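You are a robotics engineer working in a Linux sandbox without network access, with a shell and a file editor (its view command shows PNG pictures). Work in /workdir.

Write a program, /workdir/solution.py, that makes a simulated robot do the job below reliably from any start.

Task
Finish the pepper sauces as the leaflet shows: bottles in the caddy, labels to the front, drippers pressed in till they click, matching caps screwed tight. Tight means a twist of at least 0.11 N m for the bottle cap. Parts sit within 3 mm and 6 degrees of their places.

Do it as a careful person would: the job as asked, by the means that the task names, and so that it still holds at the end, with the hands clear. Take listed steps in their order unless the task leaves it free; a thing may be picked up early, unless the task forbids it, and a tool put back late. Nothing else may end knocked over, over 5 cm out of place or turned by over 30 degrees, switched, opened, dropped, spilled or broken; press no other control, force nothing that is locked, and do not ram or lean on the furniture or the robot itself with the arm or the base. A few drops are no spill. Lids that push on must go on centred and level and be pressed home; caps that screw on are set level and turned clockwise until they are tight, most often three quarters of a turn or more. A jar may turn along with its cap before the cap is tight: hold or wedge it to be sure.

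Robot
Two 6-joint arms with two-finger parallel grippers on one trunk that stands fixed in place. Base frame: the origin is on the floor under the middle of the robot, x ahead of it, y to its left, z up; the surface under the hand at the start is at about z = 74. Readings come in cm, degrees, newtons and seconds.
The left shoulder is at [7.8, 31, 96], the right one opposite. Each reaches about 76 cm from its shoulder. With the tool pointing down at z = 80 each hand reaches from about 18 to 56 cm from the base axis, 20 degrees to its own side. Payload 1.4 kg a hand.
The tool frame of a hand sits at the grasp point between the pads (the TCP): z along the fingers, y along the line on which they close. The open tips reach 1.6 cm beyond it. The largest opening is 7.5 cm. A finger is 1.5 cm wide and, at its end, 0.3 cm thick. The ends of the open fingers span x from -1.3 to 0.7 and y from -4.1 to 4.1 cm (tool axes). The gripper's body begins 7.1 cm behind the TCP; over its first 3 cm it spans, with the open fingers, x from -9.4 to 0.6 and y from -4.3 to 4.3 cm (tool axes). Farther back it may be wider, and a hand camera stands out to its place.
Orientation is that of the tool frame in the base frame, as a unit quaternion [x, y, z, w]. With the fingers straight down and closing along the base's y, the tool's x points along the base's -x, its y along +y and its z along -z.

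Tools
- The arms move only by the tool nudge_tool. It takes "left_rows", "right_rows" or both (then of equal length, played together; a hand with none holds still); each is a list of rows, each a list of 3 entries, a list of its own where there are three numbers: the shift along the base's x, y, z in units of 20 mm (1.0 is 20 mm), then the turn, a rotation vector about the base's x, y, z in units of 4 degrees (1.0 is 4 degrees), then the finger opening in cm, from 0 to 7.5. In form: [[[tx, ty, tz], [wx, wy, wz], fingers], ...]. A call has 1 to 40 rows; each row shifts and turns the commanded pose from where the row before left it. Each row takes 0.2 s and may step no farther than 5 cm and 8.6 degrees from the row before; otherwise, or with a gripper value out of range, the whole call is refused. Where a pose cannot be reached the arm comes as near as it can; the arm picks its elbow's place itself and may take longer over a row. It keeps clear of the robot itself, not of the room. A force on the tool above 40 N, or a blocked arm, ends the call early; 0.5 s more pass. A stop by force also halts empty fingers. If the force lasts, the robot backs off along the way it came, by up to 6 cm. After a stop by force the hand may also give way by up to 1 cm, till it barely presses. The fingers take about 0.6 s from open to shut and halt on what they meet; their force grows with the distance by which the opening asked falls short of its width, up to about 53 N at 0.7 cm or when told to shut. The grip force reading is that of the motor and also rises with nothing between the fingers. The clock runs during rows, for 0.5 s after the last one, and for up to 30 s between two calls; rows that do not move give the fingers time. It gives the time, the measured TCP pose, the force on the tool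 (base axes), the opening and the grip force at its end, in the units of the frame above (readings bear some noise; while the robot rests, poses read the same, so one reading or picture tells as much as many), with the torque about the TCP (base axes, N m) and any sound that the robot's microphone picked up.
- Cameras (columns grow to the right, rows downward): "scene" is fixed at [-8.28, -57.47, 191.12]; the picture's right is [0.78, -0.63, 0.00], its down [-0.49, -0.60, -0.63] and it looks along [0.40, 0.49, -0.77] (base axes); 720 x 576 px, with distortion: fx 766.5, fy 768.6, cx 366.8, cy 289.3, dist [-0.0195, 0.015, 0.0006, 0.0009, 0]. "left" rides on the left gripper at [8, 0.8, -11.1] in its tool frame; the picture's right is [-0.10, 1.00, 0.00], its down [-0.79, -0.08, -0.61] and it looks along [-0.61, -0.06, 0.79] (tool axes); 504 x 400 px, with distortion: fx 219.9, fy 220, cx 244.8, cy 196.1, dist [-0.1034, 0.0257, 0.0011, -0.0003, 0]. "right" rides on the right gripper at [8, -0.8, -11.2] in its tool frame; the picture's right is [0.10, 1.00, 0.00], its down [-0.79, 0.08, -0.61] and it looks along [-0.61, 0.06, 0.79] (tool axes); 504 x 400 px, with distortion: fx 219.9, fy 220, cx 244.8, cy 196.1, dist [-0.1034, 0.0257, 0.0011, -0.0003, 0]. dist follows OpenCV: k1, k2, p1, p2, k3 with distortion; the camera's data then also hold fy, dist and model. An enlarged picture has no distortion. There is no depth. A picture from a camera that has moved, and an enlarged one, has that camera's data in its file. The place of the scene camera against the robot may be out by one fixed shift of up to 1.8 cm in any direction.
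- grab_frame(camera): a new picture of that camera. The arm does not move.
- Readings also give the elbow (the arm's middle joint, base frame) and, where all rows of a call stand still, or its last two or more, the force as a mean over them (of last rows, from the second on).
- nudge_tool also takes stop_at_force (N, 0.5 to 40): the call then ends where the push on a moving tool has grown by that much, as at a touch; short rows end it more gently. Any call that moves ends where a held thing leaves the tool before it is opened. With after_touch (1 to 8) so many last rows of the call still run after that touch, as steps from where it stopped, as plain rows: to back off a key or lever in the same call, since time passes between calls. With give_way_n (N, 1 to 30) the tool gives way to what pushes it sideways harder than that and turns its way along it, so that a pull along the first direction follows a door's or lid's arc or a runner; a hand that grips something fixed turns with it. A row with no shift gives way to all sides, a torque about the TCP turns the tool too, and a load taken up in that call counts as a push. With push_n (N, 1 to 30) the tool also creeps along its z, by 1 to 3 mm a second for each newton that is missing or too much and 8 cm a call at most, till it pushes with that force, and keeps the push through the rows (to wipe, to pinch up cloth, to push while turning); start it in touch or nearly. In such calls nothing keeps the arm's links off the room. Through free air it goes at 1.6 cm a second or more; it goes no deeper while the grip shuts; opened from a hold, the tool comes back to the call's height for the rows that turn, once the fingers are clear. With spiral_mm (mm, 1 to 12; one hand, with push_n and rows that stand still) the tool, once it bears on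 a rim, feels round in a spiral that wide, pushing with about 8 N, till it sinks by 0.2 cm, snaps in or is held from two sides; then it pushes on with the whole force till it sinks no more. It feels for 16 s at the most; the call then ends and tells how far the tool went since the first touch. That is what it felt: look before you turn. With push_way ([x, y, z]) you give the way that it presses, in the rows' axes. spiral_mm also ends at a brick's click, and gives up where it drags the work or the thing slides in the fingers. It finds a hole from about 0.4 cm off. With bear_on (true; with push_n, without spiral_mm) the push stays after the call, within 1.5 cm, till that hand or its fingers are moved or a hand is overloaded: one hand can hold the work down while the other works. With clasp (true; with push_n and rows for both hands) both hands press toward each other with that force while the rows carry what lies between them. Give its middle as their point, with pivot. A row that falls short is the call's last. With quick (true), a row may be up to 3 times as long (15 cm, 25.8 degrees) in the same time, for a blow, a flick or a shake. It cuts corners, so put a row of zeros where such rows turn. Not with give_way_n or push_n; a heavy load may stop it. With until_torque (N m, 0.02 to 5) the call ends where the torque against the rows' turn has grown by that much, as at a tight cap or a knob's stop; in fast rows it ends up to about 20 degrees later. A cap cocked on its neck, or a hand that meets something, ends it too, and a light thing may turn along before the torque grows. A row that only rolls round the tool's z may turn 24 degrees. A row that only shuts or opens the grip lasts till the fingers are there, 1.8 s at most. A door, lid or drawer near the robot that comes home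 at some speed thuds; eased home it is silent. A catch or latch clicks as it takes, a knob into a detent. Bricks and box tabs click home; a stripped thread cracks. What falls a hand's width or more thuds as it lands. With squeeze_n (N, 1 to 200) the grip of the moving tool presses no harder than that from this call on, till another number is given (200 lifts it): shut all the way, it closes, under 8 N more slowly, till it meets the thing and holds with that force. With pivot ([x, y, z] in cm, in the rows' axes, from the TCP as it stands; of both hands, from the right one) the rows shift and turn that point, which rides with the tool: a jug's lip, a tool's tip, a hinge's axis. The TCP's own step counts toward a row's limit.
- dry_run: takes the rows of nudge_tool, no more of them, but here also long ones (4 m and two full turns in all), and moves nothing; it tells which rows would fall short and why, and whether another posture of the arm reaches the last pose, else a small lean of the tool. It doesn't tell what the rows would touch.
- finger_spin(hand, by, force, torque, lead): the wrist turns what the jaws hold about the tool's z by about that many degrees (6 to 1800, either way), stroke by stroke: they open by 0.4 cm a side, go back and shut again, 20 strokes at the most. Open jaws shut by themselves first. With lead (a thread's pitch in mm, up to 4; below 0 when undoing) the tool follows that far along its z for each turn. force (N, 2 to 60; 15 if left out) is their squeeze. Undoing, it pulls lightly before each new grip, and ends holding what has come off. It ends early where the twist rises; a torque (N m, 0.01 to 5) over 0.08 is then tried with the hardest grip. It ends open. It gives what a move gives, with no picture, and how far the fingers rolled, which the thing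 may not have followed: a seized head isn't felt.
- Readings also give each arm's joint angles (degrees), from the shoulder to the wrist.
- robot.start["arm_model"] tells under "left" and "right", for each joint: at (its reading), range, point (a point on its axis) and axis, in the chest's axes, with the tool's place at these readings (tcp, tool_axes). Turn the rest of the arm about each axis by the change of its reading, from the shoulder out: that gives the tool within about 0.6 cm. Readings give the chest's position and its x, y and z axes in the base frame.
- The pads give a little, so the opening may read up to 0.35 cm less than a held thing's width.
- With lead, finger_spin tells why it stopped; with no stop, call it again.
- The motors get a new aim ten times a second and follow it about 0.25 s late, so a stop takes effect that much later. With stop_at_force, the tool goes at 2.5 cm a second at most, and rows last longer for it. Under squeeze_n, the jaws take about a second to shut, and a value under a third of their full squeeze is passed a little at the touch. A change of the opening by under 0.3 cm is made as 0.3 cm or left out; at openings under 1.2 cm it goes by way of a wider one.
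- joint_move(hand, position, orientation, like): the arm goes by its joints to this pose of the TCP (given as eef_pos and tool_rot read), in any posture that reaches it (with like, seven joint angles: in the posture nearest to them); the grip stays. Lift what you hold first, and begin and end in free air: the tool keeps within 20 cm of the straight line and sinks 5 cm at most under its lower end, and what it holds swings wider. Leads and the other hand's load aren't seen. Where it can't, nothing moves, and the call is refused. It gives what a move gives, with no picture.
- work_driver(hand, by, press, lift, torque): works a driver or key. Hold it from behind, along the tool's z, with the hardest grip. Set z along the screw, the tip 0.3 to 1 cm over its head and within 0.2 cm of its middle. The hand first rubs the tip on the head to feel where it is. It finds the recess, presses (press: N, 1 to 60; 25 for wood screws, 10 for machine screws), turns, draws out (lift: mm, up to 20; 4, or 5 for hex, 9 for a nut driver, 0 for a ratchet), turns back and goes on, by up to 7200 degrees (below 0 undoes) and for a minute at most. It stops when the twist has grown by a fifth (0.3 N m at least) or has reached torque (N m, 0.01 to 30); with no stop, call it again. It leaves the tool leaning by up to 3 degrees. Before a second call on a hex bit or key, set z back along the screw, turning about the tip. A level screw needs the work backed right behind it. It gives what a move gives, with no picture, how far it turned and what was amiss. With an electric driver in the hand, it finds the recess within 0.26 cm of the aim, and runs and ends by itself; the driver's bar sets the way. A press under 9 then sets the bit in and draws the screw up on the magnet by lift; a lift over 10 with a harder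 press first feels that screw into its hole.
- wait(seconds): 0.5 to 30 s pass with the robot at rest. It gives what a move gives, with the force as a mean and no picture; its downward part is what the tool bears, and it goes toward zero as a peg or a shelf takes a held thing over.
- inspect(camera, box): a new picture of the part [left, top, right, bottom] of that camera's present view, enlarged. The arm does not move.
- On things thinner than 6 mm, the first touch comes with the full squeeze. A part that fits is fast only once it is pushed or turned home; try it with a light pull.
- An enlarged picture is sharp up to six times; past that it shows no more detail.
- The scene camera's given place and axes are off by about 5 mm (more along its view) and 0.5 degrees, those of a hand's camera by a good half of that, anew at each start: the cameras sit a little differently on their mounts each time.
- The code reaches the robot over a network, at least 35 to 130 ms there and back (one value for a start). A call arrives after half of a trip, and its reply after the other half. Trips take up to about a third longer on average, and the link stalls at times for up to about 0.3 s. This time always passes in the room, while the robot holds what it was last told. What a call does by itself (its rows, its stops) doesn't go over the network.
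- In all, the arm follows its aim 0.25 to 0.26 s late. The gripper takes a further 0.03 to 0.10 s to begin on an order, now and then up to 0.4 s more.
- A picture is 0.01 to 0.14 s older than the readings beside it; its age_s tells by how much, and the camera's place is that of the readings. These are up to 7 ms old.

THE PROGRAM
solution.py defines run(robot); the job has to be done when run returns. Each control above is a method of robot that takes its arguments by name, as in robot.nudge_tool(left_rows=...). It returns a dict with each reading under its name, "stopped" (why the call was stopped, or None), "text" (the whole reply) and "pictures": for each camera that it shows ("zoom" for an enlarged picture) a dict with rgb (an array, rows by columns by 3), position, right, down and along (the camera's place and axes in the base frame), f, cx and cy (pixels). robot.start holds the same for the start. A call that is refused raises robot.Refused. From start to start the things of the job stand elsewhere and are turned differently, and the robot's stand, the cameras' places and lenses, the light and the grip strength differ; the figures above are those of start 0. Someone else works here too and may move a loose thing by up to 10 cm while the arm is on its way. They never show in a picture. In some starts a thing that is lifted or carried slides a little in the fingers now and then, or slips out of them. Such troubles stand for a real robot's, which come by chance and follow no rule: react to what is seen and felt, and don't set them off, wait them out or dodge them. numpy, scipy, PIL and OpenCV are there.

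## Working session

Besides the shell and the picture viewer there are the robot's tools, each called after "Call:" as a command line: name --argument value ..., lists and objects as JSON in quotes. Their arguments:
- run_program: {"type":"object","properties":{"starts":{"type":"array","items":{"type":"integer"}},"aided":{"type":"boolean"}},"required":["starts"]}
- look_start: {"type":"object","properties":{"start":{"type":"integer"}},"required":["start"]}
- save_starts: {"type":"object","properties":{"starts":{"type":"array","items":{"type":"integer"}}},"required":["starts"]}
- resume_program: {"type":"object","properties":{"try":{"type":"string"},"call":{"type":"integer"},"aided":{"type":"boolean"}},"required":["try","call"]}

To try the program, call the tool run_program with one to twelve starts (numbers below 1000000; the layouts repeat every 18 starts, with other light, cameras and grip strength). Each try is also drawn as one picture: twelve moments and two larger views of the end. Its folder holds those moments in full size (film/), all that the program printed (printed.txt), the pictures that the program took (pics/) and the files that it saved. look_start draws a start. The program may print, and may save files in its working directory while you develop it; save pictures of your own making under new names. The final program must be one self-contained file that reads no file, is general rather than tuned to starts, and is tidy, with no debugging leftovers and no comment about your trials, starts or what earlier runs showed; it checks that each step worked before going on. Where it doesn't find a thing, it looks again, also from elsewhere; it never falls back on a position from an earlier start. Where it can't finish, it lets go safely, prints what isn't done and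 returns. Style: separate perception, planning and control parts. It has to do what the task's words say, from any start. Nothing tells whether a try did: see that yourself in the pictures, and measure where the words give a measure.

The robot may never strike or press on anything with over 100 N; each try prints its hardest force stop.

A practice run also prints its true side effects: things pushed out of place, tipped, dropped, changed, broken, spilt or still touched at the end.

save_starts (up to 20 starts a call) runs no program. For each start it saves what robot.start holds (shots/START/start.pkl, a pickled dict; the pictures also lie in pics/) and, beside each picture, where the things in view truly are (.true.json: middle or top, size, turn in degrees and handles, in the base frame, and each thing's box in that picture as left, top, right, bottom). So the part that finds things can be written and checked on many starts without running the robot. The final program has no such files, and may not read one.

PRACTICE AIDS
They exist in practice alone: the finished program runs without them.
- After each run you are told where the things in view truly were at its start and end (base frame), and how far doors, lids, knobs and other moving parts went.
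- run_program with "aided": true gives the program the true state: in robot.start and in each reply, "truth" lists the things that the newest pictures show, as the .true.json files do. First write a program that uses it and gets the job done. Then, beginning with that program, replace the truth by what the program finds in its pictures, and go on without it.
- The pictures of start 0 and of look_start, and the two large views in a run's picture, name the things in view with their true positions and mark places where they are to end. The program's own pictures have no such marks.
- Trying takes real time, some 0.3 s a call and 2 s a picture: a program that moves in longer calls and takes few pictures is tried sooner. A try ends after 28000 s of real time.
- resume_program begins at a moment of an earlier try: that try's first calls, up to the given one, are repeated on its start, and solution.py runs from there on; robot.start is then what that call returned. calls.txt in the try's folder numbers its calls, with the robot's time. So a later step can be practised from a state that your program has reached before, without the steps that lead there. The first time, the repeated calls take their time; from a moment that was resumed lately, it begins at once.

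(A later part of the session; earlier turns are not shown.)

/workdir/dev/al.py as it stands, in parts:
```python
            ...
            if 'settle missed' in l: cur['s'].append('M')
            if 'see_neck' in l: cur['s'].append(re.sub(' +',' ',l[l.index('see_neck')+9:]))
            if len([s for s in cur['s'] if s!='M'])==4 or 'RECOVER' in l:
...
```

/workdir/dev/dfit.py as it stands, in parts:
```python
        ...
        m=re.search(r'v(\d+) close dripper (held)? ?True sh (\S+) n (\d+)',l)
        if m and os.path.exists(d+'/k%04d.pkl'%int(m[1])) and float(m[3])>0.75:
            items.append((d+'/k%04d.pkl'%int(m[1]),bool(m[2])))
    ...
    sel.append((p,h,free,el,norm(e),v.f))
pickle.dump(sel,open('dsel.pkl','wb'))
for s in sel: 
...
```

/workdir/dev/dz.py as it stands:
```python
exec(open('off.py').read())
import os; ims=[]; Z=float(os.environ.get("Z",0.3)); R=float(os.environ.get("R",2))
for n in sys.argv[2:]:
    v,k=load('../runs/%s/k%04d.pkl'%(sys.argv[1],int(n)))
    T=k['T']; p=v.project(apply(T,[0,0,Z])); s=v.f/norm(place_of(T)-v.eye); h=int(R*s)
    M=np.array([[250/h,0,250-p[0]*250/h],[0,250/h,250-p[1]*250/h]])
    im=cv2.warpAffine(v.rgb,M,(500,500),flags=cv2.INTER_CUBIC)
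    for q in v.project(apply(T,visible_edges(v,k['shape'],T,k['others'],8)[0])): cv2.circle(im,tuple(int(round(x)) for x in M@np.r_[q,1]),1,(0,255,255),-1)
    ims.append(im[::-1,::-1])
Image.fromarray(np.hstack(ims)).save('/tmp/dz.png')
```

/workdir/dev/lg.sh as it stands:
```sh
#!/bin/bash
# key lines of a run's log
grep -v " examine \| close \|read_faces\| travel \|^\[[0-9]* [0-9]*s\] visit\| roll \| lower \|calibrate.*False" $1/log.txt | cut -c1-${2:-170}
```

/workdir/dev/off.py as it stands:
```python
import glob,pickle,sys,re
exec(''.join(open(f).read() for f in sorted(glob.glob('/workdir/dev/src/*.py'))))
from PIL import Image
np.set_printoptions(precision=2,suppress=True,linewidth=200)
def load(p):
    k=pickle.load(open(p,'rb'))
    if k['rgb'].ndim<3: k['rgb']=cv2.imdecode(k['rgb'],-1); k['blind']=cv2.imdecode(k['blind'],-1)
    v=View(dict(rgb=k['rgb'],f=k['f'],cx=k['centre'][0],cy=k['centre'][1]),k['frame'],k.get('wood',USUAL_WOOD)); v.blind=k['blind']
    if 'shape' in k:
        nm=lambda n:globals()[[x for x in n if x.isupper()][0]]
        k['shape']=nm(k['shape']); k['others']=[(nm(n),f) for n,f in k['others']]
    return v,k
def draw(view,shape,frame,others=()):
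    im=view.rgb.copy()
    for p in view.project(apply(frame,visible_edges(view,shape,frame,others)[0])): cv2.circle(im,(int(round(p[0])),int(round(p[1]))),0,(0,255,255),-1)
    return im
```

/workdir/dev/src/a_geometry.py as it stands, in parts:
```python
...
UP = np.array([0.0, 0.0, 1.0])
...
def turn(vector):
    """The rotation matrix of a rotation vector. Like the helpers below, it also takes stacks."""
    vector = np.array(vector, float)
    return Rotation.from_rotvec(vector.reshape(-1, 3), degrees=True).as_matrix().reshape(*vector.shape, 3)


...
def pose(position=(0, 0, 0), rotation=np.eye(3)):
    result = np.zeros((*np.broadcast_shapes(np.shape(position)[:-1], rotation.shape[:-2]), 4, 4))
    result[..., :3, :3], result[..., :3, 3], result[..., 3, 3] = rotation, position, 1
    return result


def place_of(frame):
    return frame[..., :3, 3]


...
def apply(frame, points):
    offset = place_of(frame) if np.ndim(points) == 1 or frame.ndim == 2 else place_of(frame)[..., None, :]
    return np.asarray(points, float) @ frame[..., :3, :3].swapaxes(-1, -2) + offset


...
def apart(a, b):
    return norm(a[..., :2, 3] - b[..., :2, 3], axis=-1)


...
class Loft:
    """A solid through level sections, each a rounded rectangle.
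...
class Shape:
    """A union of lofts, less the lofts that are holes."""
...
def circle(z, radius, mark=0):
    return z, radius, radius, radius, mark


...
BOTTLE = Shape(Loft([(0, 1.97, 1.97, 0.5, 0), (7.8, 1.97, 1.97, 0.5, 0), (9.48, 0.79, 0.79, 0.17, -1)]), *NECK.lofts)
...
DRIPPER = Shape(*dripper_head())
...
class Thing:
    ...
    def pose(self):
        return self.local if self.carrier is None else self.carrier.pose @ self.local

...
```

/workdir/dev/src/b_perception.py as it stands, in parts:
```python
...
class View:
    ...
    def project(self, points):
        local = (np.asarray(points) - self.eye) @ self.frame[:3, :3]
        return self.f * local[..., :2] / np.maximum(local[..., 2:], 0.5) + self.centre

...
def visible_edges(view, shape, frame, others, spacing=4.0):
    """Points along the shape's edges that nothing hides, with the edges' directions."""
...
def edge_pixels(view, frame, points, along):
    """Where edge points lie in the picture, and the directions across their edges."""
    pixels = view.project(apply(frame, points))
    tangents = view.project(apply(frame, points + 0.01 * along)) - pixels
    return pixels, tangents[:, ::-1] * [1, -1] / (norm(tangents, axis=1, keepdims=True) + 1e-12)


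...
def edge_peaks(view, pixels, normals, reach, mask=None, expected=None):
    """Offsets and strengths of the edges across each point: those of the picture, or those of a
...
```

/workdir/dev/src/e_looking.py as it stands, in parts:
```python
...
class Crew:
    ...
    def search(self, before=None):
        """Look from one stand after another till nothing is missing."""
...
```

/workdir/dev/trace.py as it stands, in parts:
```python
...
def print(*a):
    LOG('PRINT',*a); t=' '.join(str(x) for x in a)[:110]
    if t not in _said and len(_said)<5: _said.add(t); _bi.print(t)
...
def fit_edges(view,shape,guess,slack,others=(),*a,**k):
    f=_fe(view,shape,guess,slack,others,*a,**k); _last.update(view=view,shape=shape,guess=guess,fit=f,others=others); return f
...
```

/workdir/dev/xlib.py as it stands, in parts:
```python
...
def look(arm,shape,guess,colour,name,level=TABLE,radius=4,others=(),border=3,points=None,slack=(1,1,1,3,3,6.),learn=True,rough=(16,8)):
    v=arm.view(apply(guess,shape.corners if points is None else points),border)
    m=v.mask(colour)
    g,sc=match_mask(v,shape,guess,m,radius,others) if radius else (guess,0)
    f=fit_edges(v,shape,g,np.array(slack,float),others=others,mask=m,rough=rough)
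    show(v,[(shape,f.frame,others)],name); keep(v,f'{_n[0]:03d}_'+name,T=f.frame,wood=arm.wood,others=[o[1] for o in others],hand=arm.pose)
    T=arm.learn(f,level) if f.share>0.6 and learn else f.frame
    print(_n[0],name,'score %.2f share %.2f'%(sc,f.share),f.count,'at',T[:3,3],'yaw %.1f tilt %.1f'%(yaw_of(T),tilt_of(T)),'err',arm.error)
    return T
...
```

View /tmp/dz.png

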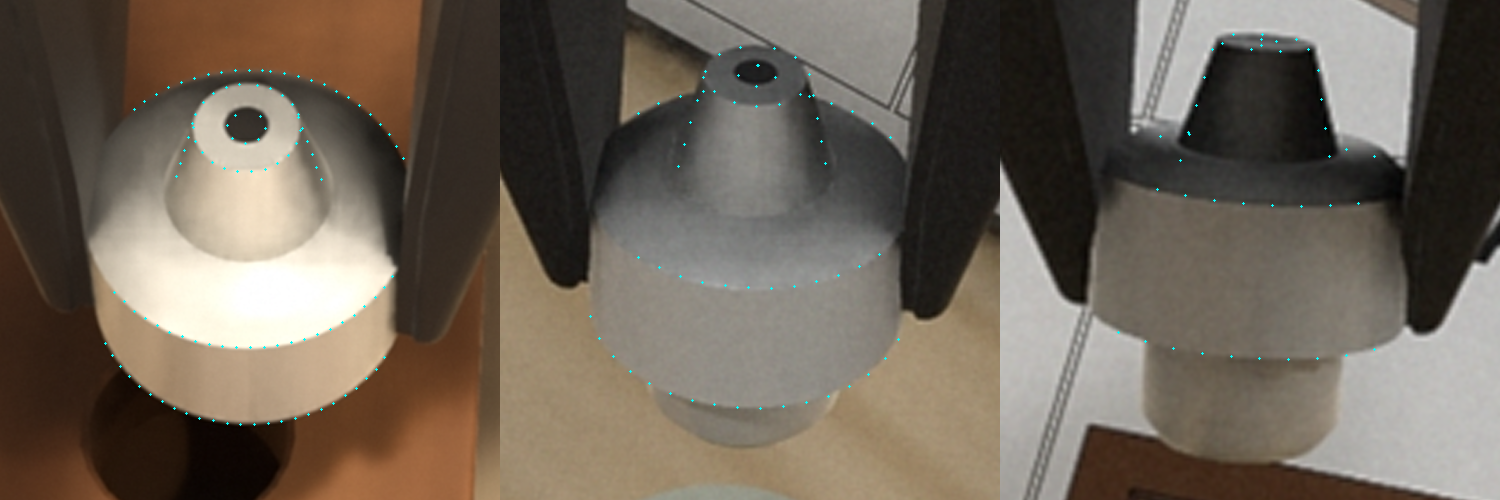

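```bash
cd /workdir/dev; cat > dfit2.py <<'EOF'
exec(open('off.py').read())
from scipy.optimize import least_squares
sel=[s for s in pickle.load(open('dsel.pkl','rb')) if s[2]]
sel.sort(key=lambda s:s[3]); 
pick=[]
for lo,hi in ((0,20),(20,27),(27,33),(33,43),(43,52),(52,70)):
    g=[s for s in sel if lo<=s[3]<hi]; pick+=g[::max(1,len(g)//4)][:4]
data=[]
for s in pick:
    v,k=load(s[0]); v.blind=cv2.erode(v.blind,np.ones((9,9),np.uint8)); data.append([v,k['T'],k['others'],s])
# profile rows: z, r
P=np.array([[-0.8,0.52],[-0.6,0.61],[0,0.61],[0,1.0],[0.88,0.95],[1.0,0.5],[1.7,0.32]])
free=[(0,0),(0,1),(1,0),(1,1),(2,1),(4,0),(4,1),(5,0),(5,1),(6,0),(6,1)]
def shape(P):
    return Shape(Loft([circle(*P[3]),circle(*P[4],1),circle(*P[5],1),circle(*P[6],1)]),Loft([circle(*P[0]),circle(*P[1]),circle(-1e-4,P[2,1],-1)]))
def locate(P,pts):
    z,r=pts[:,2],norm(pts[:,:2],axis=1); best=np.full(len(pts),9.); W=np.zeros((len(pts),len(P)))
    for i in (0,1,3,4,5):
        d=P[i+1]-P[i]; t=np.clip((np.c_[z,r]-P[i])@d/(d@d),0,1); e=norm(np.c_[z,r]-P[i]-np.outer(t,d),axis=1); m=e<best-1e-6
        W[m]=0; W[m,i]=1-t[m]; W[m,i+1]=t[m]; best[m]=e[m]
    return W,pts[:,:2]/r[:,None]
for it in range(6):
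    S=shape(P); obs=[]
    for d in data:
        v,T,o,_=d
        f=fit_edges(v,S,T,np.array([.5,.5,.5,3,3,1]),o); d[1]=T=f.frame
        pts,al=visible_edges(v,S,T,o,3); px,nr=edge_pixels(v,T,pts,al); off,st=edge_peaks(v,px,nr,5)
        vote=np.sqrt(np.minimum(st/.08,1))*np.exp(-.5*(off/2.5)**2); b=np.arange(len(pts)),vote.argmax(1); m=vote[b]>.15
        obs.append((v,T,*locate(P,pts[m]),(px+nr*off[b][:,None])[m],nr[m],f.share))
    def res(x):
        Q=P.copy()
        for k,ij in enumerate(free): Q[ij]+=x[k]
        out=[(Q-P0)[tuple(np.array(free).T)]*5]
        for n,(v,T,W,u,px,nr,_) in enumerate(obs):
            y=x[len(free)+5*n:][:5]; zr=W@Q
            F=T@pose(y[:3],turn([y[3],y[4],0]))
            out.append(((v.project(apply(F,np.c_[u*zr[:,1:],zr[:,0]]))-px)*nr).sum(1)*800/v.f)
        return np.concatenate(out)
    P0=P.copy()
    r=least_squares(res,np.zeros(len(free)+5*len(obs)),loss='soft_l1',f_scale=.4)
    for k,ij in enumerate(free): P[ij]+=r.x[k]
    print(P.round(3).tolist(),'rms %.2f'%np.sqrt(np.mean(r.fun**2)),'share %.2f'%np.mean([o[-1] for o in obs]))
for v,T,o,s in data: print('el %.0f  d %.2f -> %.2f'%(s[3],s[4],norm(place_of(T)-v.eye)))
EOF
time python3 dfit2.py
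```

```text
[[-0.801, 0.533], [-0.679, 0.623], [0.0, 0.667], [0.0, 1.0], [0.931, 1.001], [1.078, 0.508], [1.759, 0.309]] rms 0.95 share 0.78
[[-0.82, 0.513], [-0.666, 0.639], [0.0, 0.663], [0.0, 1.0], [0.942, 1.009], [1.101, 0.511], [1.771, 0.309]] rms 0.70 share 0.92
[[-0.823, 0.511], [-0.657, 0.644], [0.0, 0.655], [0.0, 1.0], [0.944, 1.009], [1.103, 0.513], [1.77, 0.309]] rms 0.69 share 0.92
[[-0.823, 0.512], [-0.656, 0.645], [0.0, 0.655], [0.0, 1.0], [0.944, 1.009], [1.104, 0.514], [1.77, 0.309]] rms 0.68 share 0.92
[[-0.822, 0.512], [-0.657, 0.645], [0.0, 0.654], [0.0, 1.0], [0.943, 1.009], [1.105, 0.514], [1.77, 0.308]] rms 0.68 share 0.92
[[-0.822, 0.512], [-0.656, 0.645], [0.0, 0.651], [0.0, 1.0], [0.943, 1.009], [1.105, 0.514], [1.77, 0.308]] rms 0.68 share 0.92
el 9  d 14.30 -> 14.98
el 16  d 14.55 -> 14.98
el 16  d 14.57 -> 14.95
el 18  d 14.56 -> 14.95
el 22  d 15.07 -> 15.52
el 23  d 15.07 -> 15.57
el 24  d 15.09 -> 15.56
el 25  d 15.04 -> 15.61
el 29  d 14.80 -> 15.17
el 29  d 14.81 -> 15.18
el 29  d 14.81 -> 15.18
el 30  d 14.78 -> 15.18
el 39  d 15.10 -> 15.43
el 39  d 15.10 -> 15.41
el 39  d 15.10 -> 15.39
el 40  d 15.13 -> 15.45
el 44  d 15.61 -> 15.93
el 45  d 15.60 -> 15.90
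el 47  d 15.18 -> 15.44
el 47  d 15.18 -> 15.42
el 57  d 15.16 -> 15.34
el 58  d 15.17 -> 15.35
el 58  d 15.16 -> 15.31
el 58  d 15.18 -> 15.35
real	0m15.392s
user	0m23.511s
sys	0m0.184s
```

```bash
cd /workdir/dev; grep -h "close .* bottle  True" ../runs/024_start16/log.txt | sed -n 4,9p | cut -c1-120; grep -h "v10[5-9] \|v11[0-3] " ../runs/027_start118/log.txt | cut -c1-150; Z=11.2 R=2.3 python3 dz.py 027_start109 198; cp /tmp/dz.png /tmp/a.png;  Z=11.2 R=2.3 python3 dz.py 027_start118 107; cp /tmp/dz.png /tmp/b.png; Z=11.2 R=2.3 python3 dz.py 024_start16 129; python3 -c "
from PIL import Image; import numpy as np
Image.fromarray(np.hstack([np.array(Image.open(p)) for p in ('/tmp/dz.png','/tmp/b.png','/tmp/a.png')])).save('/tmp/dz.png')"
```

```text
[266 373s]   v129 close green bottle  True sh 0.86 n 259 moved [ 0.22 -0.08 -0.22] turn [0.6 0.2 0.1] tilt 0.6 local [ 7
[272 381s]   v131 close green bottle  True sh 0.89 n 251 moved [ 0.21 -0.13 -0.06] turn [-0.  -0.1  0.1] tilt 0.6 local 
[275 384s]   v133 close green bottle  True sh 0.88 n 257 moved [ 0.04 -0.04 -0.03] turn [-0.1 -0.1  0. ] tilt 0.5 local 
[279 389s]   v135 close green bottle  True sh 0.87 n 226 moved [-0.04 -0.02 -0.  ] turn [-0.1 -0.2 -0.1] tilt 0.4 local 
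[307 433s]   v149 close yellow bottle  True sh 0.84 n 252 moved [ 0.16  0.26 -0.15] turn [0.5 0.  0.9] tilt 0.5 local [ 
[311 438s]   v151 close yellow bottle  True sh 0.84 n 250 moved [0.07 0.01 0.17] turn [ 0.2 -0.1  0.2] tilt 0.7 local [ 
[246 478]   v105 examine r caddy r3.0 sc 0.99 sh 0.99 n 226 at [38.56  0.23 74.19] moved [0.13 0.12 0.1 ] yaw 57.6 tilt 0.4 err [-1.5 -0.2  0.8 -0.3 -
[249 481]   v106 close dripper held True sh 0.89 n 109 moved [ 0.01 -0.01 -0.01] turn [-0.2  0.4  0. ] tilt 0.5 local [0.27 0.03 2.02]
[249 481]   v107 close green bottle  True sh 0.89 n 245 moved [ 0.19  0.02 -0.03] turn [ 0.3 -0.4  1.4] tilt 0.5 local [ 7.62 -0.15  0.97]
[253 486]   v108 close dripper held True sh 0.87 n 117 moved [-0.01 -0.    0.04] turn [-0.8  0.8 -0. ] tilt 0.6 local [0.27 0.04 1.98]
[253 486]   v109 close green bottle  True sh 0.83 n 244 moved [0.12 0.08 0.08] turn [ 0.3 -0.1  1. ] tilt 0.8 local [ 7.75 -0.21  1.05]
[256 490]   v110 close dripper held True sh 0.85 n 115 moved [ 0.   -0.01  0.  ] turn [-0.1 -0.3 -0. ] tilt 0.7 local [0.26 0.03 1.98]
[256 491]   v111 close green bottle  True sh 0.86 n 256 moved [ 0.01 -0.03 -0.07] turn [ 0.1 -0.1  0.6] tilt 0.9 local [ 7.73 -0.23  0.98]
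[259 494]   v112 close dripper held True sh 0.83 n 116 moved [-0.01 -0.02  0.02] turn [-0.1 -0.2  0. ] tilt 1.0 local [0.28 0.03 1.95]
[259 495]   v113 close green bottle  True sh 0.85 n 253 moved [ 0.03 -0.03 -0.12] turn [-0.1 -0.   0.2] tilt 0.9 local [ 7.72 -0.27  0.87]
```

View /tmp/dz.png

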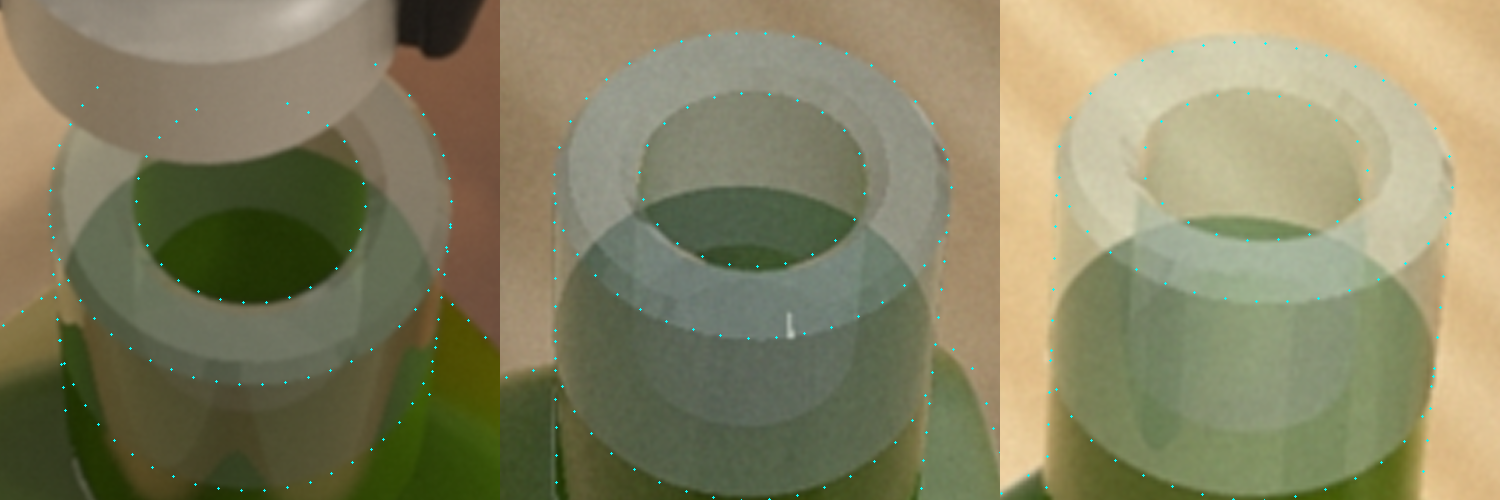

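```bash
cd /workdir/dev; cat > nfit.py <<'EOF'
exec(open('off.py').read())
from scipy.optimize import least_squares
import os
sel=[]
for log in sorted(glob.glob('../runs/02[4-7]_*/log.txt')):
    d=os.path.dirname(log); L=open(log).read().split('\n')
    for i,l in enumerate(L):
        m=re.search(r'v(\d+) close \w+ bottle  True sh (\S+)',l)
        if m and 'dripper held' in L[i-1] and 'see_neck' in L[i+1] and os.path.exists(d+'/k%04d.pkl'%int(m[1])):
            off=np.array(re.search(r'see_neck \[(.*)\]',L[i+1])[1].split(),float)
            v,k=load(d+'/k%04d.pkl'%int(m[1])); e=apply(inv(k['T']),v.eye)-11.8*UP
            sel.append((d,int(m[1]),np.degrees(np.arctan2(e[2],norm(e[:2]))),off))
pickle.dump(sel,open('nsel.pkl','wb'))
pick=[]
for lo,hi in ((0,32),(32,40),(40,48),(48,56),(56,70)):
    g=[s for s in sel if lo<=s[2]<hi and s[3][2]>1.6]; pick+=g[::max(1,len(g)//5)][:5]
data=[]
for s in pick:
    v,k=load(s[0]+'/k%04d.pkl'%s[1]); o=k['others']+[(Shape(Loft([circle(-.85,.7),circle(0,.7)])),f) for sh,f in k['others'] if sh is DRIPPER]; data.append([v,k['T'],o,s])
P=np.array([[9.0,1.113],[10.44,1.113],[11.74,1.113],[11.8,1.05],[11.8,0.74],[11.72,0.635]])
free=[(0,1),(1,0),(1,1),(2,0),(3,1),(5,0),(5,1)]
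def shape(P):
    return Shape(Loft([circle(*P[0],-1),circle(*P[1],-1)]),Loft([circle(*P[1],1),circle(*P[2],1),circle(*P[3],0)],glass=True),Loft([circle(11,P[5,1]),circle(*P[5],1),circle(11.8,P[5,1]+.25)],hole=True))
def locate(P,pts):
    z,r=pts[:,2],norm(pts[:,:2],axis=1); best=np.full(len(pts),9.); W=np.zeros((len(pts),len(P)))
    for i in (0,1,2,4):
        d=P[i+1]-P[i]; t=np.clip((np.c_[z,r]-P[i])@d/(d@d),0,1); e=norm(np.c_[z,r]-P[i]-np.outer(t,d),axis=1); m=e<best-1e-6
        W[m]=0; W[m,i]=1-t[m]; W[m,i+1]=t[m]; best[m]=e[m]
    return W,pts[:,:2]/r[:,None]
for it in range(6):
    S=shape(P); obs=[]
    for d in data:
        v,T,o,_=d
        f=fit_edges(v,S,T,np.array([.5,.5,.5,.7,.7,1]),o); d[1]=T=f.frame
        pts,al=visible_edges(v,S,T,o,3); px,nr=edge_pixels(v,T,pts,al); off,st=edge_peaks(v,px,nr,5)
        vote=np.sqrt(np.minimum(st/.08,1))*np.exp(-.5*(off/2.5)**2); b=np.arange(len(pts)),vote.argmax(1); m=vote[b]>.15
        obs.append((v,T,*locate(P,pts[m]),(px+nr*off[b][:,None])[m],nr[m],f.share))
    def res(x):
        Q=P.copy()
        for k,ij in enumerate(free): Q[ij]+=x[k]
        out=[(Q-P0)[tuple(np.array(free).T)]*5]
        for n,(v,T,W,u,px,nr,_) in enumerate(obs):
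            y=x[len(free)+5*n:][:5]; zr=W@Q
            F=T@pose(y[:3]+11.8*UP,turn([y[3],y[4],0]))@pose(-11.8*UP)
            out+=[((v.project(apply(F,np.c_[u*zr[:,1:],zr[:,0]]))-px)*nr).sum(1)*800/v.f,y[3:]]
        return np.concatenate(out)
    P0=P.copy()
    r=least_squares(res,np.zeros(len(free)+5*len(obs)),loss='soft_l1',f_scale=.4)
    for k,ij in enumerate(free): P[ij]+=r.x[k]
    P[2,0]=min(P[2,0],11.795); P[5,0]=min(P[5,0],11.795)
    print(P.round(3).tolist(),'rms %.2f'%np.sqrt(np.mean(r.fun**2)),'share %.2f'%np.mean([o[-1] for o in obs]))
for v,T,o,s in data: print(s[0][8:],s[1],'el %.0f  d %.2f -> %.2f'%(s[2],norm(apply(load(s[0]+'/k%04d.pkl'%s[1])[1]['T'],11.8*UP)-v.eye),norm(apply(T,11.8*UP)-v.eye)))
EOF
time python3 nfit.py
```

```text
[[9.0, 1.104], [10.423, 1.11], [11.754, 1.113], [11.8, 1.104], [11.8, 0.74], [11.76, 0.645]] rms 0.85 share 0.86
[[9.0, 1.096], [10.419, 1.108], [11.751, 1.113], [11.8, 1.09], [11.8, 0.74], [11.765, 0.646]] rms 0.81 share 0.90
[[9.0, 1.092], [10.407, 1.107], [11.738, 1.113], [11.8, 1.079], [11.8, 0.74], [11.755, 0.646]] rms 0.80 share 0.91
[[9.0, 1.091], [10.407, 1.107], [11.736, 1.113], [11.8, 1.08], [11.8, 0.74], [11.754, 0.647]] rms 0.78 share 0.91
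[[9.0, 1.092], [10.407, 1.107], [11.736, 1.113], [11.8, 1.081], [11.8, 0.74], [11.754, 0.647]] rms 0.78 share 0.91
[[9.0, 1.091], [10.406, 1.107], [11.735, 1.113], [11.8, 1.079], [11.8, 0.74], [11.752, 0.647]] rms 0.79 share 0.91
027_start113 146 el 30  d 16.49 -> 16.73
027_start113 157 el 29  d 15.88 -> 15.77
027_start113 192 el 5  d 14.24 -> 13.93
027_start118 134 el 23  d 15.79 -> 15.82
027_start118 145 el 23  d 15.44 -> 15.45
027_start109 198 el 39  d 16.63 -> 16.48
027_start109 218 el 35  d 15.64 -> 15.47
027_start109 243 el 39  d 16.44 -> 16.27
027_start109 263 el 36  d 15.72 -> 15.53
027_start109 288 el 39  d 16.46 -> 16.36
027_start118 107 el 48  d 16.89 -> 16.86
027_start118 116 el 47  d 16.80 -> 16.78
027_start118 118 el 44  d 16.31 -> 16.26
027_start118 125 el 47  d 16.66 -> 16.63
027_start108 107 el 54  d 17.48 -> 17.41
027_start113 135 el 51  d 17.39 -> 17.31
027_start113 144 el 50  d 17.45 -> 17.42
024_start16 129 el 61  d 17.60 -> 17.54
024_start16 131 el 60  d 16.82 -> 16.69
024_start16 149 el 64  d 17.35 -> 17.27
024_start16 159 el 63  d 17.49 -> 17.42
024_start16 179 el 63  d 17.58 -> 17.54
real	0m16.134s
user	0m23.244s
sys	0m0.429s
```

```bash
cd /workdir/dev; cat > rel.py <<'EOF'
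exec(open('off.py').read())
sel=pickle.load(open('nsel.pkl','rb'))
N2=Shape(Loft([circle(9.0,1.095,-1),circle(10.41,1.107,-1)]),Loft([circle(10.41,1.107,1),circle(11.735,1.113,1),circle(11.8,1.075,0)],glass=True),Loft([circle(11,.647),circle(11.752,.647,1),circle(11.8,.897)],hole=True))
B2=Shape(BOTTLE.lofts[0],*N2.lofts)
def D2(s):
    c=lambda z,r,m=0:circle(z*s,r*s,m)
    return Shape(Loft([c(0,1),c(.943,1.009,1),c(1.105,.514,1),c(1.77,.308,1)]),Loft([c(-.822,.512),c(-.656,.645),c(0,.65,-1)]))
from itertools import groupby
for d,n,el,off in sel:
    try: v,kb=load(d+'/k%04d.pkl'%n); _,kd=load(d+'/k%04d.pkl'%(n-1))
    except Exception: continue
    out=[]
    f=place_of(kb['T'])-v.eye; f[2]=0; f/=norm(f)
    for s in (1.0,0.985):
        S=D2(s); T=kd['T']
        for _ in range(2): fd=fit_edges(v,S,T,np.array([.5,.5,.5,1.5,1.5,1]),kd['others']); T=fd.frame
        o=[(sh,fr) for sh,fr in kb['others'] if not (sh is DRIPPER and apart(fr,T)<1.5)]+[(S,T)]; Tb=kb['T']
        for _ in range(2): fb=fit_edges(v,B2,Tb,np.array([.4,.4,.4,.5,.5,1]),o); Tb=fb.frame
        r=apply(T,[0,0,0])-apply(Tb,11.8*UP)
        out.append('s%.3f fwd %5.2f side %5.2f z %5.2f sh %.2f %.2f'%(s,r@f,np.cross(f,r)[2],r[2],fd.share,fb.share))
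    r=place_of(kd['T'])-apply(kb['T'],11.8*UP)
    if off[2]<1.4: print(d[8:],n,'el %.0f old fwd %5.2f z %5.2f |'%(el,r@f,r[2]),' | '.join(out))
EOF
python3 rel.py
```

```text
024_start16 133 el 60 old fwd -0.09 z  1.21 | s1.000 fwd  0.01 side  0.04 z  0.99 sh 0.91 0.88 | s0.985 fwd -0.12 side  0.04 z  1.19 sh 0.91 0.87
024_start16 135 el 58 old fwd  0.01 z  0.16 | s1.000 fwd  0.09 side -0.01 z -0.03 sh 0.92 0.84 | s0.985 fwd -0.03 side -0.01 z  0.16 sh 0.92 0.84
024_start16 155 el 61 old fwd -0.04 z  0.86 | s1.000 fwd  0.04 side  0.08 z  0.65 sh 0.90 0.81 | s0.985 fwd -0.08 side  0.08 z  0.85 sh 0.92 0.82
024_start16 163 el 61 old fwd  0.09 z  1.21 | s1.000 fwd  0.21 side -0.02 z  0.93 sh 0.91 0.85 | s0.985 fwd  0.09 side -0.02 z  1.13 sh 0.94 0.85
024_start16 165 el 60 old fwd  0.03 z  0.10 | s1.000 fwd  0.10 side  0.00 z -0.10 sh 0.94 0.85 | s0.985 fwd  0.00 side -0.00 z  0.08 sh 0.95 0.85
024_start16 181 el 60 old fwd  0.13 z  1.38 | s1.000 fwd  0.23 side -0.05 z  1.17 sh 0.88 0.91 | s0.985 fwd  0.10 side -0.05 z  1.36 sh 0.88 0.91
024_start16 183 el 60 old fwd  0.13 z  1.39 | s1.000 fwd  0.22 side -0.05 z  1.18 sh 0.88 0.91 | s0.985 fwd  0.10 side -0.05 z  1.37 sh 0.88 0.91
024_start16 185 el 60 old fwd  0.01 z  0.23 | s1.000 fwd  0.09 side -0.01 z  0.03 sh 0.97 0.87 | s0.985 fwd -0.03 side -0.01 z  0.23 sh 0.97 0.87
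026_start36 104 el 61 old fwd  0.08 z  1.20 | s1.000 fwd  0.18 side  0.10 z  0.93 sh 0.92 0.89 | s0.985 fwd  0.07 side  0.10 z  1.13 sh 0.92 0.89
026_start36 106 el 60 old fwd -0.12 z  0.84 | s1.000 fwd  0.04 side  0.01 z  0.46 sh 0.97 0.86 | s0.985 fwd -0.08 side  0.01 z  0.67 sh 0.93 0.84
027_start108 109 el 51 old fwd -0.05 z  1.38 | s1.000 fwd  0.13 side -0.04 z  1.12 sh 0.93 0.88 | s0.985 fwd -0.02 side -0.03 z  1.29 sh 0.93 0.88
027_start108 113 el 51 old fwd  0.22 z  1.39 | s1.000 fwd  0.42 side  0.02 z  1.11 sh 0.96 0.87 | s0.985 fwd  0.26 side  0.02 z  1.29 sh 0.96 0.87
027_start109 204 el 32 old fwd -0.02 z  1.06 | s1.000 fwd  0.33 side -0.01 z  0.78 sh 0.92 0.82 | s0.985 fwd  0.13 side -0.01 z  0.90 sh 0.93 0.82
027_start109 211 el 33 old fwd  0.07 z  1.23 | s1.000 fwd  0.43 side -0.03 z  0.96 sh 0.95 0.83 | s0.985 fwd  0.23 side -0.03 z  1.07 sh 0.95 0.83
027_start109 213 el 33 old fwd  0.01 z  1.14 | s1.000 fwd  0.42 side -0.03 z  0.83 sh 0.90 0.83 | s0.985 fwd  0.22 side -0.03 z  0.94 sh 0.90 0.83
027_start109 220 el 34 old fwd  0.14 z  1.39 | s1.000 fwd  0.49 side  0.11 z  1.12 sh 0.93 0.81 | s0.985 fwd  0.29 side  0.11 z  1.23 sh 0.93 0.80
027_start109 222 el 33 old fwd  0.07 z  1.10 | s1.000 fwd  0.43 side -0.01 z  0.82 sh 0.93 0.85 | s0.985 fwd  0.23 side -0.00 z  0.94 sh 0.93 0.84
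027_start109 229 el 33 old fwd  0.06 z  1.23 | s1.000 fwd  0.41 side  0.01 z  0.96 sh 0.92 0.82 | s0.985 fwd  0.22 side  0.01 z  1.07 sh 0.92 0.82
027_start109 231 el 32 old fwd  0.03 z  1.11 | s1.000 fwd  0.42 side  0.01 z  0.81 sh 0.88 0.83 | s0.985 fwd  0.22 side  0.01 z  0.92 sh 0.88 0.83
027_start109 240 el 33 old fwd  0.00 z  1.14 | s1.000 fwd  0.38 side -0.03 z  0.85 sh 0.91 0.82 | s0.985 fwd  0.18 side -0.03 z  0.96 sh 0.90 0.82
027_start109 247 el 33 old fwd  0.04 z  1.14 | s1.000 fwd  0.40 side -0.00 z  0.87 sh 0.86 0.82 | s0.985 fwd  0.20 side  0.00 z  0.98 sh 0.88 0.82
027_start109 249 el 33 old fwd  0.05 z  1.13 | s1.000 fwd  0.42 side -0.00 z  0.84 sh 0.90 0.84 | s0.985 fwd  0.22 side  0.00 z  0.95 sh 0.90 0.84
027_start109 256 el 34 old fwd  0.15 z  1.31 | s1.000 fwd  0.52 side -0.06 z  1.03 sh 0.93 0.82 | s0.985 fwd  0.33 side -0.06 z  1.14 sh 0.92 0.82
027_start109 258 el 33 old fwd  0.11 z  1.14 | s1.000 fwd  0.48 side -0.06 z  0.85 sh 0.91 0.83 | s0.985 fwd  0.28 side -0.05 z  0.97 sh 0.93 0.82
027_start109 265 el 33 old fwd -0.02 z  1.28 | s1.000 fwd  0.35 side -0.02 z  1.00 sh 0.89 0.83 | s0.985 fwd  0.15 side -0.02 z  1.11 sh 0.90 0.83
027_start109 267 el 33 old fwd  0.13 z  1.09 | s1.000 fwd  0.52 side  0.06 z  0.80 sh 0.91 0.83 | s0.985 fwd  0.32 side  0.06 z  0.91 sh 0.91 0.83
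027_start109 274 el 34 old fwd  0.13 z  1.18 | s1.000 fwd  0.52 side -0.03 z  0.88 sh 0.89 0.82 | s0.985 fwd  0.32 side -0.03 z  1.00 sh 0.89 0.82
027_start109 276 el 34 old fwd  0.12 z  1.13 | s1.000 fwd  0.49 side -0.03 z  0.84 sh 0.92 0.83 | s0.985 fwd  0.30 side -0.03 z  0.96 sh 0.92 0.83
027_start109 285 el 33 old fwd  0.06 z  1.12 | s1.000 fwd  0.41 side -0.03 z  0.85 sh 0.93 0.84 | s0.985 fwd  0.21 side -0.03 z  0.96 sh 0.93 0.84
027_start109 292 el 34 old fwd  0.02 z  1.19 | s1.000 fwd  0.37 side -0.06 z  0.92 sh 0.91 0.82 | s0.985 fwd  0.18 side -0.05 z  1.04 sh 0.91 0.82
027_start109 294 el 33 old fwd  0.11 z  1.12 | s1.000 fwd  0.48 side -0.10 z  0.84 sh 0.91 0.84 | s0.985 fwd  0.28 side -0.10 z  0.95 sh 0.88 0.84
027_start109 303 el 33 old fwd -0.05 z  1.12 | s1.000 fwd  0.35 side  0.04 z  0.81 sh 0.90 0.83 | s0.985 fwd  0.15 side  0.05 z  0.92 sh 0.90 0.83
027_start113 139 el 47 old fwd -0.03 z  1.08 | s1.000 fwd  0.20 side  0.04 z  0.80 sh 0.92 0.87 | s0.985 fwd  0.03 side  0.03 z  0.97 sh 0.92 0.86
027_start113 141 el 46 old fwd -0.06 z  0.24 | s1.000 fwd  0.16 side -0.01 z -0.04 sh 0.92 0.86 | s0.985 fwd  0.01 side -0.01 z  0.12 sh 0.91 0.86
027_start113 159 el 27 old fwd -0.01 z  1.13 | s1.000 fwd  0.54 side  0.04 z  0.79 sh 0.88 0.87 | s0.985 fwd  0.33 side  0.04 z  0.88 sh 0.89 0.87
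027_start113 161 el 25 old fwd -0.19 z  0.46 | s1.000 fwd  0.30 side  0.02 z  0.14 sh 0.92 0.85 | s0.985 fwd  0.08 side  0.02 z  0.24 sh 0.91 0.85
027_start113 166 el 15 old fwd -0.32 z  0.86 | s1.000 fwd -0.63 side -0.02 z  0.86 sh 0.46 0.64 | s0.985 fwd -0.17 side  0.02 z  0.80 sh 0.48 0.63
027_start113 168 el 0 old fwd -0.64 z  0.68 | s1.000 fwd -0.02 side  0.09 z  0.63 sh 0.34 0.66 | s0.985 fwd -0.17 side  0.08 z  0.63 sh 0.37 0.66
027_start113 170 el -0 old fwd  1.41 z  0.30 | s1.000 fwd  2.05 side  0.02 z  0.32 sh 0.43 0.65 | s0.985 fwd  1.91 side  0.03 z  0.33 sh 0.41 0.65
027_start113 187 el 2 old fwd  0.13 z  1.18 | s1.000 fwd  0.75 side -0.33 z  1.21 sh 0.33 0.74 | s0.985 fwd  0.59 side -0.33 z  1.20 sh 0.39 0.74
027_start113 189 el -3 old fwd -1.48 z -0.13 | s1.000 fwd -1.19 side  0.53 z -0.08 sh 0.31 0.62 | s0.985 fwd -1.36 side  0.53 z -0.09 sh 0.28 0.64
027_start113 196 el 1 old fwd -0.16 z  1.13 | s1.000 fwd  0.67 side  0.22 z  1.19 sh 0.41 0.71 | s0.985 fwd  0.45 side  0.22 z  1.19 sh 0.41 0.71
027_start113 198 el -2 old fwd  0.31 z  0.57 | s1.000 fwd  0.55 side -0.55 z  0.49 sh 0.50 0.65 | s0.985 fwd  0.34 side -0.54 z  0.48 sh 0.50 0.65
027_start113 203 el 2 old fwd -0.91 z -1.11 | s1.000 fwd -1.02 side  0.02 z -1.16 sh 0.64 0.78 | s0.985 fwd -1.26 side  0.02 z -1.14 sh 0.60 0.78
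027_start113 205 el -8 old fwd -1.01 z -1.06 | s1.000 fwd -0.80 side -0.03 z -1.02 sh 0.60 0.79 | s0.985 fwd -0.99 side -0.03 z -1.03 sh 0.59 0.77
027_start113 207 el -10 old fwd  0.42 z -2.23 | s1.000 fwd  0.29 side  0.06 z -2.27 sh 0.65 0.72 | s0.985 fwd  0.50 side  0.09 z -2.23 sh 0.74 0.72
027_start118 122 el 41 old fwd -0.09 z  0.32 | s1.000 fwd  0.19 side  0.01 z  0.03 sh 0.92 0.91 | s0.985 fwd  0.01 side  0.01 z  0.18 sh 0.92 0.90
027_start118 140 el 22 old fwd  0.23 z  1.06 | s1.000 fwd  0.85 side  0.03 z  0.73 sh 0.95 0.72 | s0.985 fwd  0.64 side  0.03 z  0.80 sh 0.95 0.72
027_start118 149 el 21 old fwd  0.04 z  1.16 | s1.000 fwd  0.48 side -0.22 z  0.95 sh 0.96 0.77 | s0.985 fwd  0.27 side -0.21 z  1.02 sh 0.96 0.78
027_start118 156 el 21 old fwd  0.15 z  1.36 | s1.000 fwd  0.44 side  0.16 z  1.21 sh 0.94 0.73 | s0.985 fwd  0.22 side  0.16 z  1.27 sh 0.94 0.73
027_start118 158 el 20 old fwd -0.07 z  1.16 | s1.000 fwd  0.38 side -0.11 z  0.92 sh 0.94 0.77 | s0.985 fwd  0.16 side -0.10 z  0.99 sh 0.94 0.76
027_start118 165 el 21 old fwd  0.13 z  1.31 | s1.000 fwd  0.61 side -0.05 z  1.06 sh 0.90 0.83 | s0.985 fwd  0.40 side -0.05 z  1.12 sh 0.90 0.83
027_start118 167 el 18 old fwd  0.08 z  0.84 | s1.000 fwd  0.54 side -0.08 z  0.62 sh 0.95 0.77 | s0.985 fwd  0.32 side -0.07 z  0.68 sh 0.96 0.77
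```

```bash
cd /workdir/runs; n=$(grep -n "passed its limit" 027_start110/log.txt | head -1 | cut -d: -f1); sed -n "$((n-14)),$((n+1))p" 027_start110/log.txt | cut -c1-220; cat 027_start110/printed.txt | tail -4 | cut -c1-200; cat ../dev/pl.sh; ls ../dev; cat ../dev/pl.py | head -80
```

```text
[944 1690]     sweep 20 1 10 9 5 5 8 4 16 17 22 miss [-0.14  0.51 -0.57] [ 1.22 -0.05 -1.49] F [ 3.3 -4.8  2.8]
[946 1694]     grip (5.2,) -> 5.14 at [41.2 -2.1 87.8] h-48 t1
[949 1697]   v241 close yellow bottle  True sh 0.53 n 46 moved [ 0.29  0.07 -0.01] turn [-0.  -0.1  0.8] tilt 0.1 local [-0.09 -0.28  0.99]
[949 1697]   v242 close yellow cap  True sh 0.91 n 275 moved [ 0.    0.07 -0.04] turn [-1.   0.6 -0.4] tilt 1.1 local [-0.06  0.04 10.51]
[949 1697]     tighten TURNED 740
[949 1697] set_cap green
[949 1697]     grasp 1.3 right [ 43.2 -35.1  75.4] h-90 t20
[949 1697] pick right green cap 
[950 1701]     travel l [ 27.  30. 102.] h0 t6 miss [ 0.2   0.01 -0.76]
[951 1703]     travel r [ 43.2 -32.7  82. ] h-90 t20 miss [-0.04 -0.19  0.03]
[952 1704]   v243 examine r green cap r3.0 sc 0.66 sh 0.71 n 101 at [ 42.69 -37.93  71.74] moved [-0.52 -2.82 -1.39] yaw 0.3 tilt 1.7 err [-1.  -3.2  0.3 -0.3 -0.7  0.7]
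[953 1705]   v244 examine r green cap r0.6 sc 0.69 sh 0.71 n 188 at [ 42.79 -38.5   71.3 ] moved [ 0.1  -0.58 -0.45] yaw 0.3 tilt 1.3 err [-1.  -3.2  0.3 -0.3 -0.7  0.7]
[954 1705]   v245 examine r green cap r11.0 sc 0.66 sh 0.67 n 42 at [ 42.55 -37.25  72.29] moved [-0.66 -2.14 -0.84] yaw 0.3 tilt 0.4 err [-1.  -3.2  0.3 -0.3 -0.7  0.7]
[955 1706]   v246 examine r green cap r0.6 sc 0.74 sh 0.68 n 177 at [ 42.81 -38.52  71.91] moved [ 0.26 -1.27 -0.38] yaw 0.3 tilt 2.9 err [-1.  -3.2  0.3 -0.3 -0.7  0.7]
[960 1717]     reply stopped in row 5 (right hand): the force on the tool passed its limit  [] force [-1.2  0.5  4.5] width 5.14
[960 1717] PRINT Starting over: the right arm was stopped: stopped in row 5 (right hand): the force on the tool passed its limit at 103 N (the readings are from after the stop); the commanded pose is now the measured one
Starting over: the caddy is not where it was
Starting over: the right arm was stopped: stopped in row 5 (right hand): the force on the tool passed its limi
Starting over: the green cap is not where it was
wall 2194 cpu 135 fits 423
#!/bin/bash
cd /workdir/dev; A=("$@"); H=$(( (${#A[@]}+1)/2 ))
(OMP_NUM_THREADS=1 python3 plan.py ${A[@]:0:$H} > /tmp/p0.txt 2>&1 & OMP_NUM_THREADS=1 python3 plan.py ${A[@]:$H} > /tmp/p1.txt 2>&1; wait); cat /tmp/p0.txt /tmp/p1.txt
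al.py
all.py
an10.py
an11.py
an12.py
an13.py
an14.py
an2.py
an3.py
an4.py
an5.py
an6.py
an7.py
an8.py
an9.py
build.sh
cad.pkl
cal.py
capon.py
col.py
dbg.py
dfit.py
dfit2.py
dr.py
dsel.pkl
dz.py
e1.py
e10.py
e11.py
e12.py
e13.py
e14.py
e15.py
e16.py
e17.py
e2.py
e3.py
e4.py
e5.py
e6.py
e7.py
e8.py
e9.py
ed.py
edge.pkl
exp_press.py
exp_push.py
exp_spiral.py
fing.py
fit0.py
g1.py
g2.py
geo.py
kin.py
lay.pkl
lay.py
lg.sh
mini.py
mos.py
nfit.py
nsel.pkl
off.py
pl.sh
plan.py
plat.py
reach.py
rel.py
res.py
src
src_old1
src_old2
src_old3
src_old4
src_old5
stats.py
t1.py
t_me.py
trace.py
xlib.pycat: ../dev/pl.py: No such file or directory
```

```bash
cd /workdir/runs; ../dev/lg.sh 027_start114 150 | grep -v "set_bottle green\|read_front green\|cannot be grasped" | head -40; grep "examine" 027_start114/log.txt | head -22 | cut -c1-150
```

```text
[0 0] survey
[4 5]     calibrate right True [-0.01  0.01  0.21]
[19 30]     calibrate left True [-0.67  0.6   0.06]
[32 42] visit green bottle
[34 46] visit yellow bottle
[36 50] visit red bottle
[38 55] visit dripper rest
[41 61] visit green cap
[43 65] visit yellow cap
[45 67] visit red cap
[47 71] visit caddy
[51 79] read_front caddy
[51 79]     survey edge 17.1
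[51 79] set_bottle red
[51 79] read_front red bottle
[51 79] visit red bottle  
[56 90]     grasp 0.0 left [23.1 10.7 80.4] h-109 t15
[56 90] pick left red bottle 
[69 112]     grip (0, 30) -> 4.00 at [21.9 10.8 80.9] h-104 t15
[87 154]     grip (5.4,) -> 5.40 at [38.2 -2.4 81.9] h-69 t15
[90 158] set_bottle yellow
[90 158] read_front yellow bottle
[90 158]     grasp 0.4 left [38.2 36.  80.6] h-56 t7
[90 158] pick left yellow bottle 
[98 170]     grip (0, 30) -> 3.98 at [37.9 35.4 80.8] h-54 t7
[115 206]     reply stopped in row 21 (left hand): the force on the tool changed by as muc [] force [-0.2 -0.4  1.5] width 3.98
[118 210]     grip (5.4,) -> 5.38 at [35.4  4.9 81.8] h-68 t7
[145 238] finish
[146 241] PRINT Not done: set the green bottle in the caddy; press a dripper into the green bottle; press a dripper into the yellow bottle; press a dr
[8 10]   v1 examine l caddy r8.0 sc 0.98 sh 0.84 n 289 at [33.68  3.81 74.14] moved [ 0.24 -0.92  0.14] yaw 110.2 tilt 2.2 err [0. 0. 0. 0. 0. 0.]
[9 13]   v2 examine l caddy r0.6 sc 0.97 sh 0.99 n 641 at [33.69  3.82 74.15] moved [0.01 0.01 0.01] yaw 110.2 tilt 2.2 err [0. 0. 0. 0. 0. 0.]
[10 14]   v3 examine l green bottle r5.0 sc 0.99 sh 1.00 n 41 at [49.53 18.02 73.6 ] moved [ 2.37 -2.66 -0.4 ] yaw 48.5 tilt 0.3 err [ 1.4 -1.3  0.2 -
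[11 15]   v4 examine l green bottle r0.6 sc 1.00 sh 0.96 n 67 at [49.31 18.11 73.91] moved [-0.22  0.09  0.3 ] yaw 48.3 tilt 0.1 err [ 1.4 -1.3  0.2 -
[12 16]   v5 examine l yellow bottle r5.0 sc 0.87 sh 0.96 n 158 at [37.74 35.35 73.25] moved [-0.52 -0.13 -0.75] yaw 35.0 tilt 0.8 err [ 1.4 -1.3  0.2
[13 17]   v6 examine l yellow bottle r0.6 sc 0.90 sh 0.94 n 260 at [37.66 35.33 73.47] moved [-0.08 -0.01  0.21] yaw 34.9 tilt 0.4 err [ 1.4 -1.3  0.2
[14 21]   v7 examine l red bottle r5.0 sc 0.88 sh 0.86 n 172 at [21.33 11.04 73.66] moved [-0.06 -0.76 -0.34] yaw 75.7 tilt 0.4 err [ 1.5 -1.7  0.2 -0
[15 24]   v8 examine l red bottle r0.6 sc 0.88 sh 0.84 n 303 at [21.32 11.15 73.95] moved [-0.01  0.11  0.29] yaw 76.1 tilt 0.1 err [ 1.5 -1.7  0.2 -0
[16 26]   v9 examine l red cap r5.0 sc 1.00 sh 0.98 n 124 at [ 33.29 -15.34  74.23] moved [-0.34  0.32  0.23] yaw 0.0 tilt 0.1 err [ 1.5 -1.6  0.2 -0.
[17 27]   v10 examine l red cap r0.6 sc 1.00 sh 0.97 n 214 at [ 33.28 -15.26  74.3 ] moved [-0.01  0.08  0.07] yaw 0.0 tilt 0.2 err [ 1.5 -1.6  0.2 -0
[21 31]   v11 examine l dripper rest r8.0 sc 0.85 sh 0.92 n 56 at [36.94 10.31 74.45] moved [-1.48  0.54  0.45] yaw 109.7 tilt 0.2 err [ 1.7 -1.5  0.2
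[22 32]   v12 examine l dripper rest r0.6 sc 0.85 sh 0.90 n 122 at [37.17 10.37 74.01] moved [ 0.23  0.07 -0.45] yaw 109.7 tilt 0.6 err [ 1.7 -1.5  0.
[23 32]   v13 examine l green cap r5.0 sc 0.99 sh 0.97 n 142 at [ 40.51 -31.58  74.16] moved [-0.36  0.61  0.16] yaw -0.0 tilt 0.4 err [ 1.7 -1.5  0.2
[24 33]   v14 examine l green cap r0.6 sc 0.99 sh 0.98 n 218 at [ 40.46 -31.44  74.26] moved [-0.05  0.14  0.11] yaw -0.0 tilt 0.4 err [ 1.7 -1.5  0.2
[25 35]   v15 examine l yellow cap r5.0 sc 0.98 sh 0.98 n 130 at [ 31.62 -23.29  73.84] moved [-0.11 -0.47 -0.16] yaw -0.0 tilt 0.5 err [ 1.6 -1.4  0.
[26 36]   v16 examine l yellow cap r0.6 sc 0.98 sh 0.95 n 211 at [ 31.54 -23.07  74.06] moved [-0.08  0.22  0.23] yaw 0.0 tilt 0.2 err [ 1.6 -1.4  0.7
[31 41]   v17 examine r dripper rest r8.0 sc 0.95 sh 0.99 n 101 at [ 21.38 -23.84  74.15] moved [ 0.55 -0.83  0.15] yaw 122.9 tilt 3.4 err [0. 0. 0. 0
[32 42]   v18 examine r dripper rest r0.6 sc 0.99 sh 1.00 n 228 at [ 21.37 -23.82  74.12] moved [-0.01  0.02 -0.03] yaw 123.2 tilt 5.8 err [0. 0. 0. 0
[34 46]   v19 examine l green bottle r3.0 sc 0.91 sh 0.90 n 155 at [50.74 19.02 73.8 ] moved [ 1.42  0.91 -0.12] yaw 47.5 tilt 1.0 err [ 1.6 -1.4  0.7
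[36 50]   v20 examine l yellow bottle r3.0 sc 0.83 sh 0.94 n 176 at [38.14 36.17 73.75] moved [ 0.31  0.82 -0.04] yaw 34.4 tilt 0.6 err [ 1.5 -1.4  0.
[38 55]   v21 examine l red bottle r3.0 sc 0.93 sh 0.91 n 176 at [21.44 10.75 74.13] moved [ 0.16 -0.41  0.15] yaw 74.8 tilt 0.8 err [ 1.3 -1.5  0.2 -
[41 61]   v22 examine r dripper rest r3.0 sc 0.89 sh 0.85 n 117 at [ 23.91 -25.71  73.66] moved [ 0.62 -2.11 -0.39] yaw 123.5 tilt 1.1 err [ 0.5 -3.9 
```

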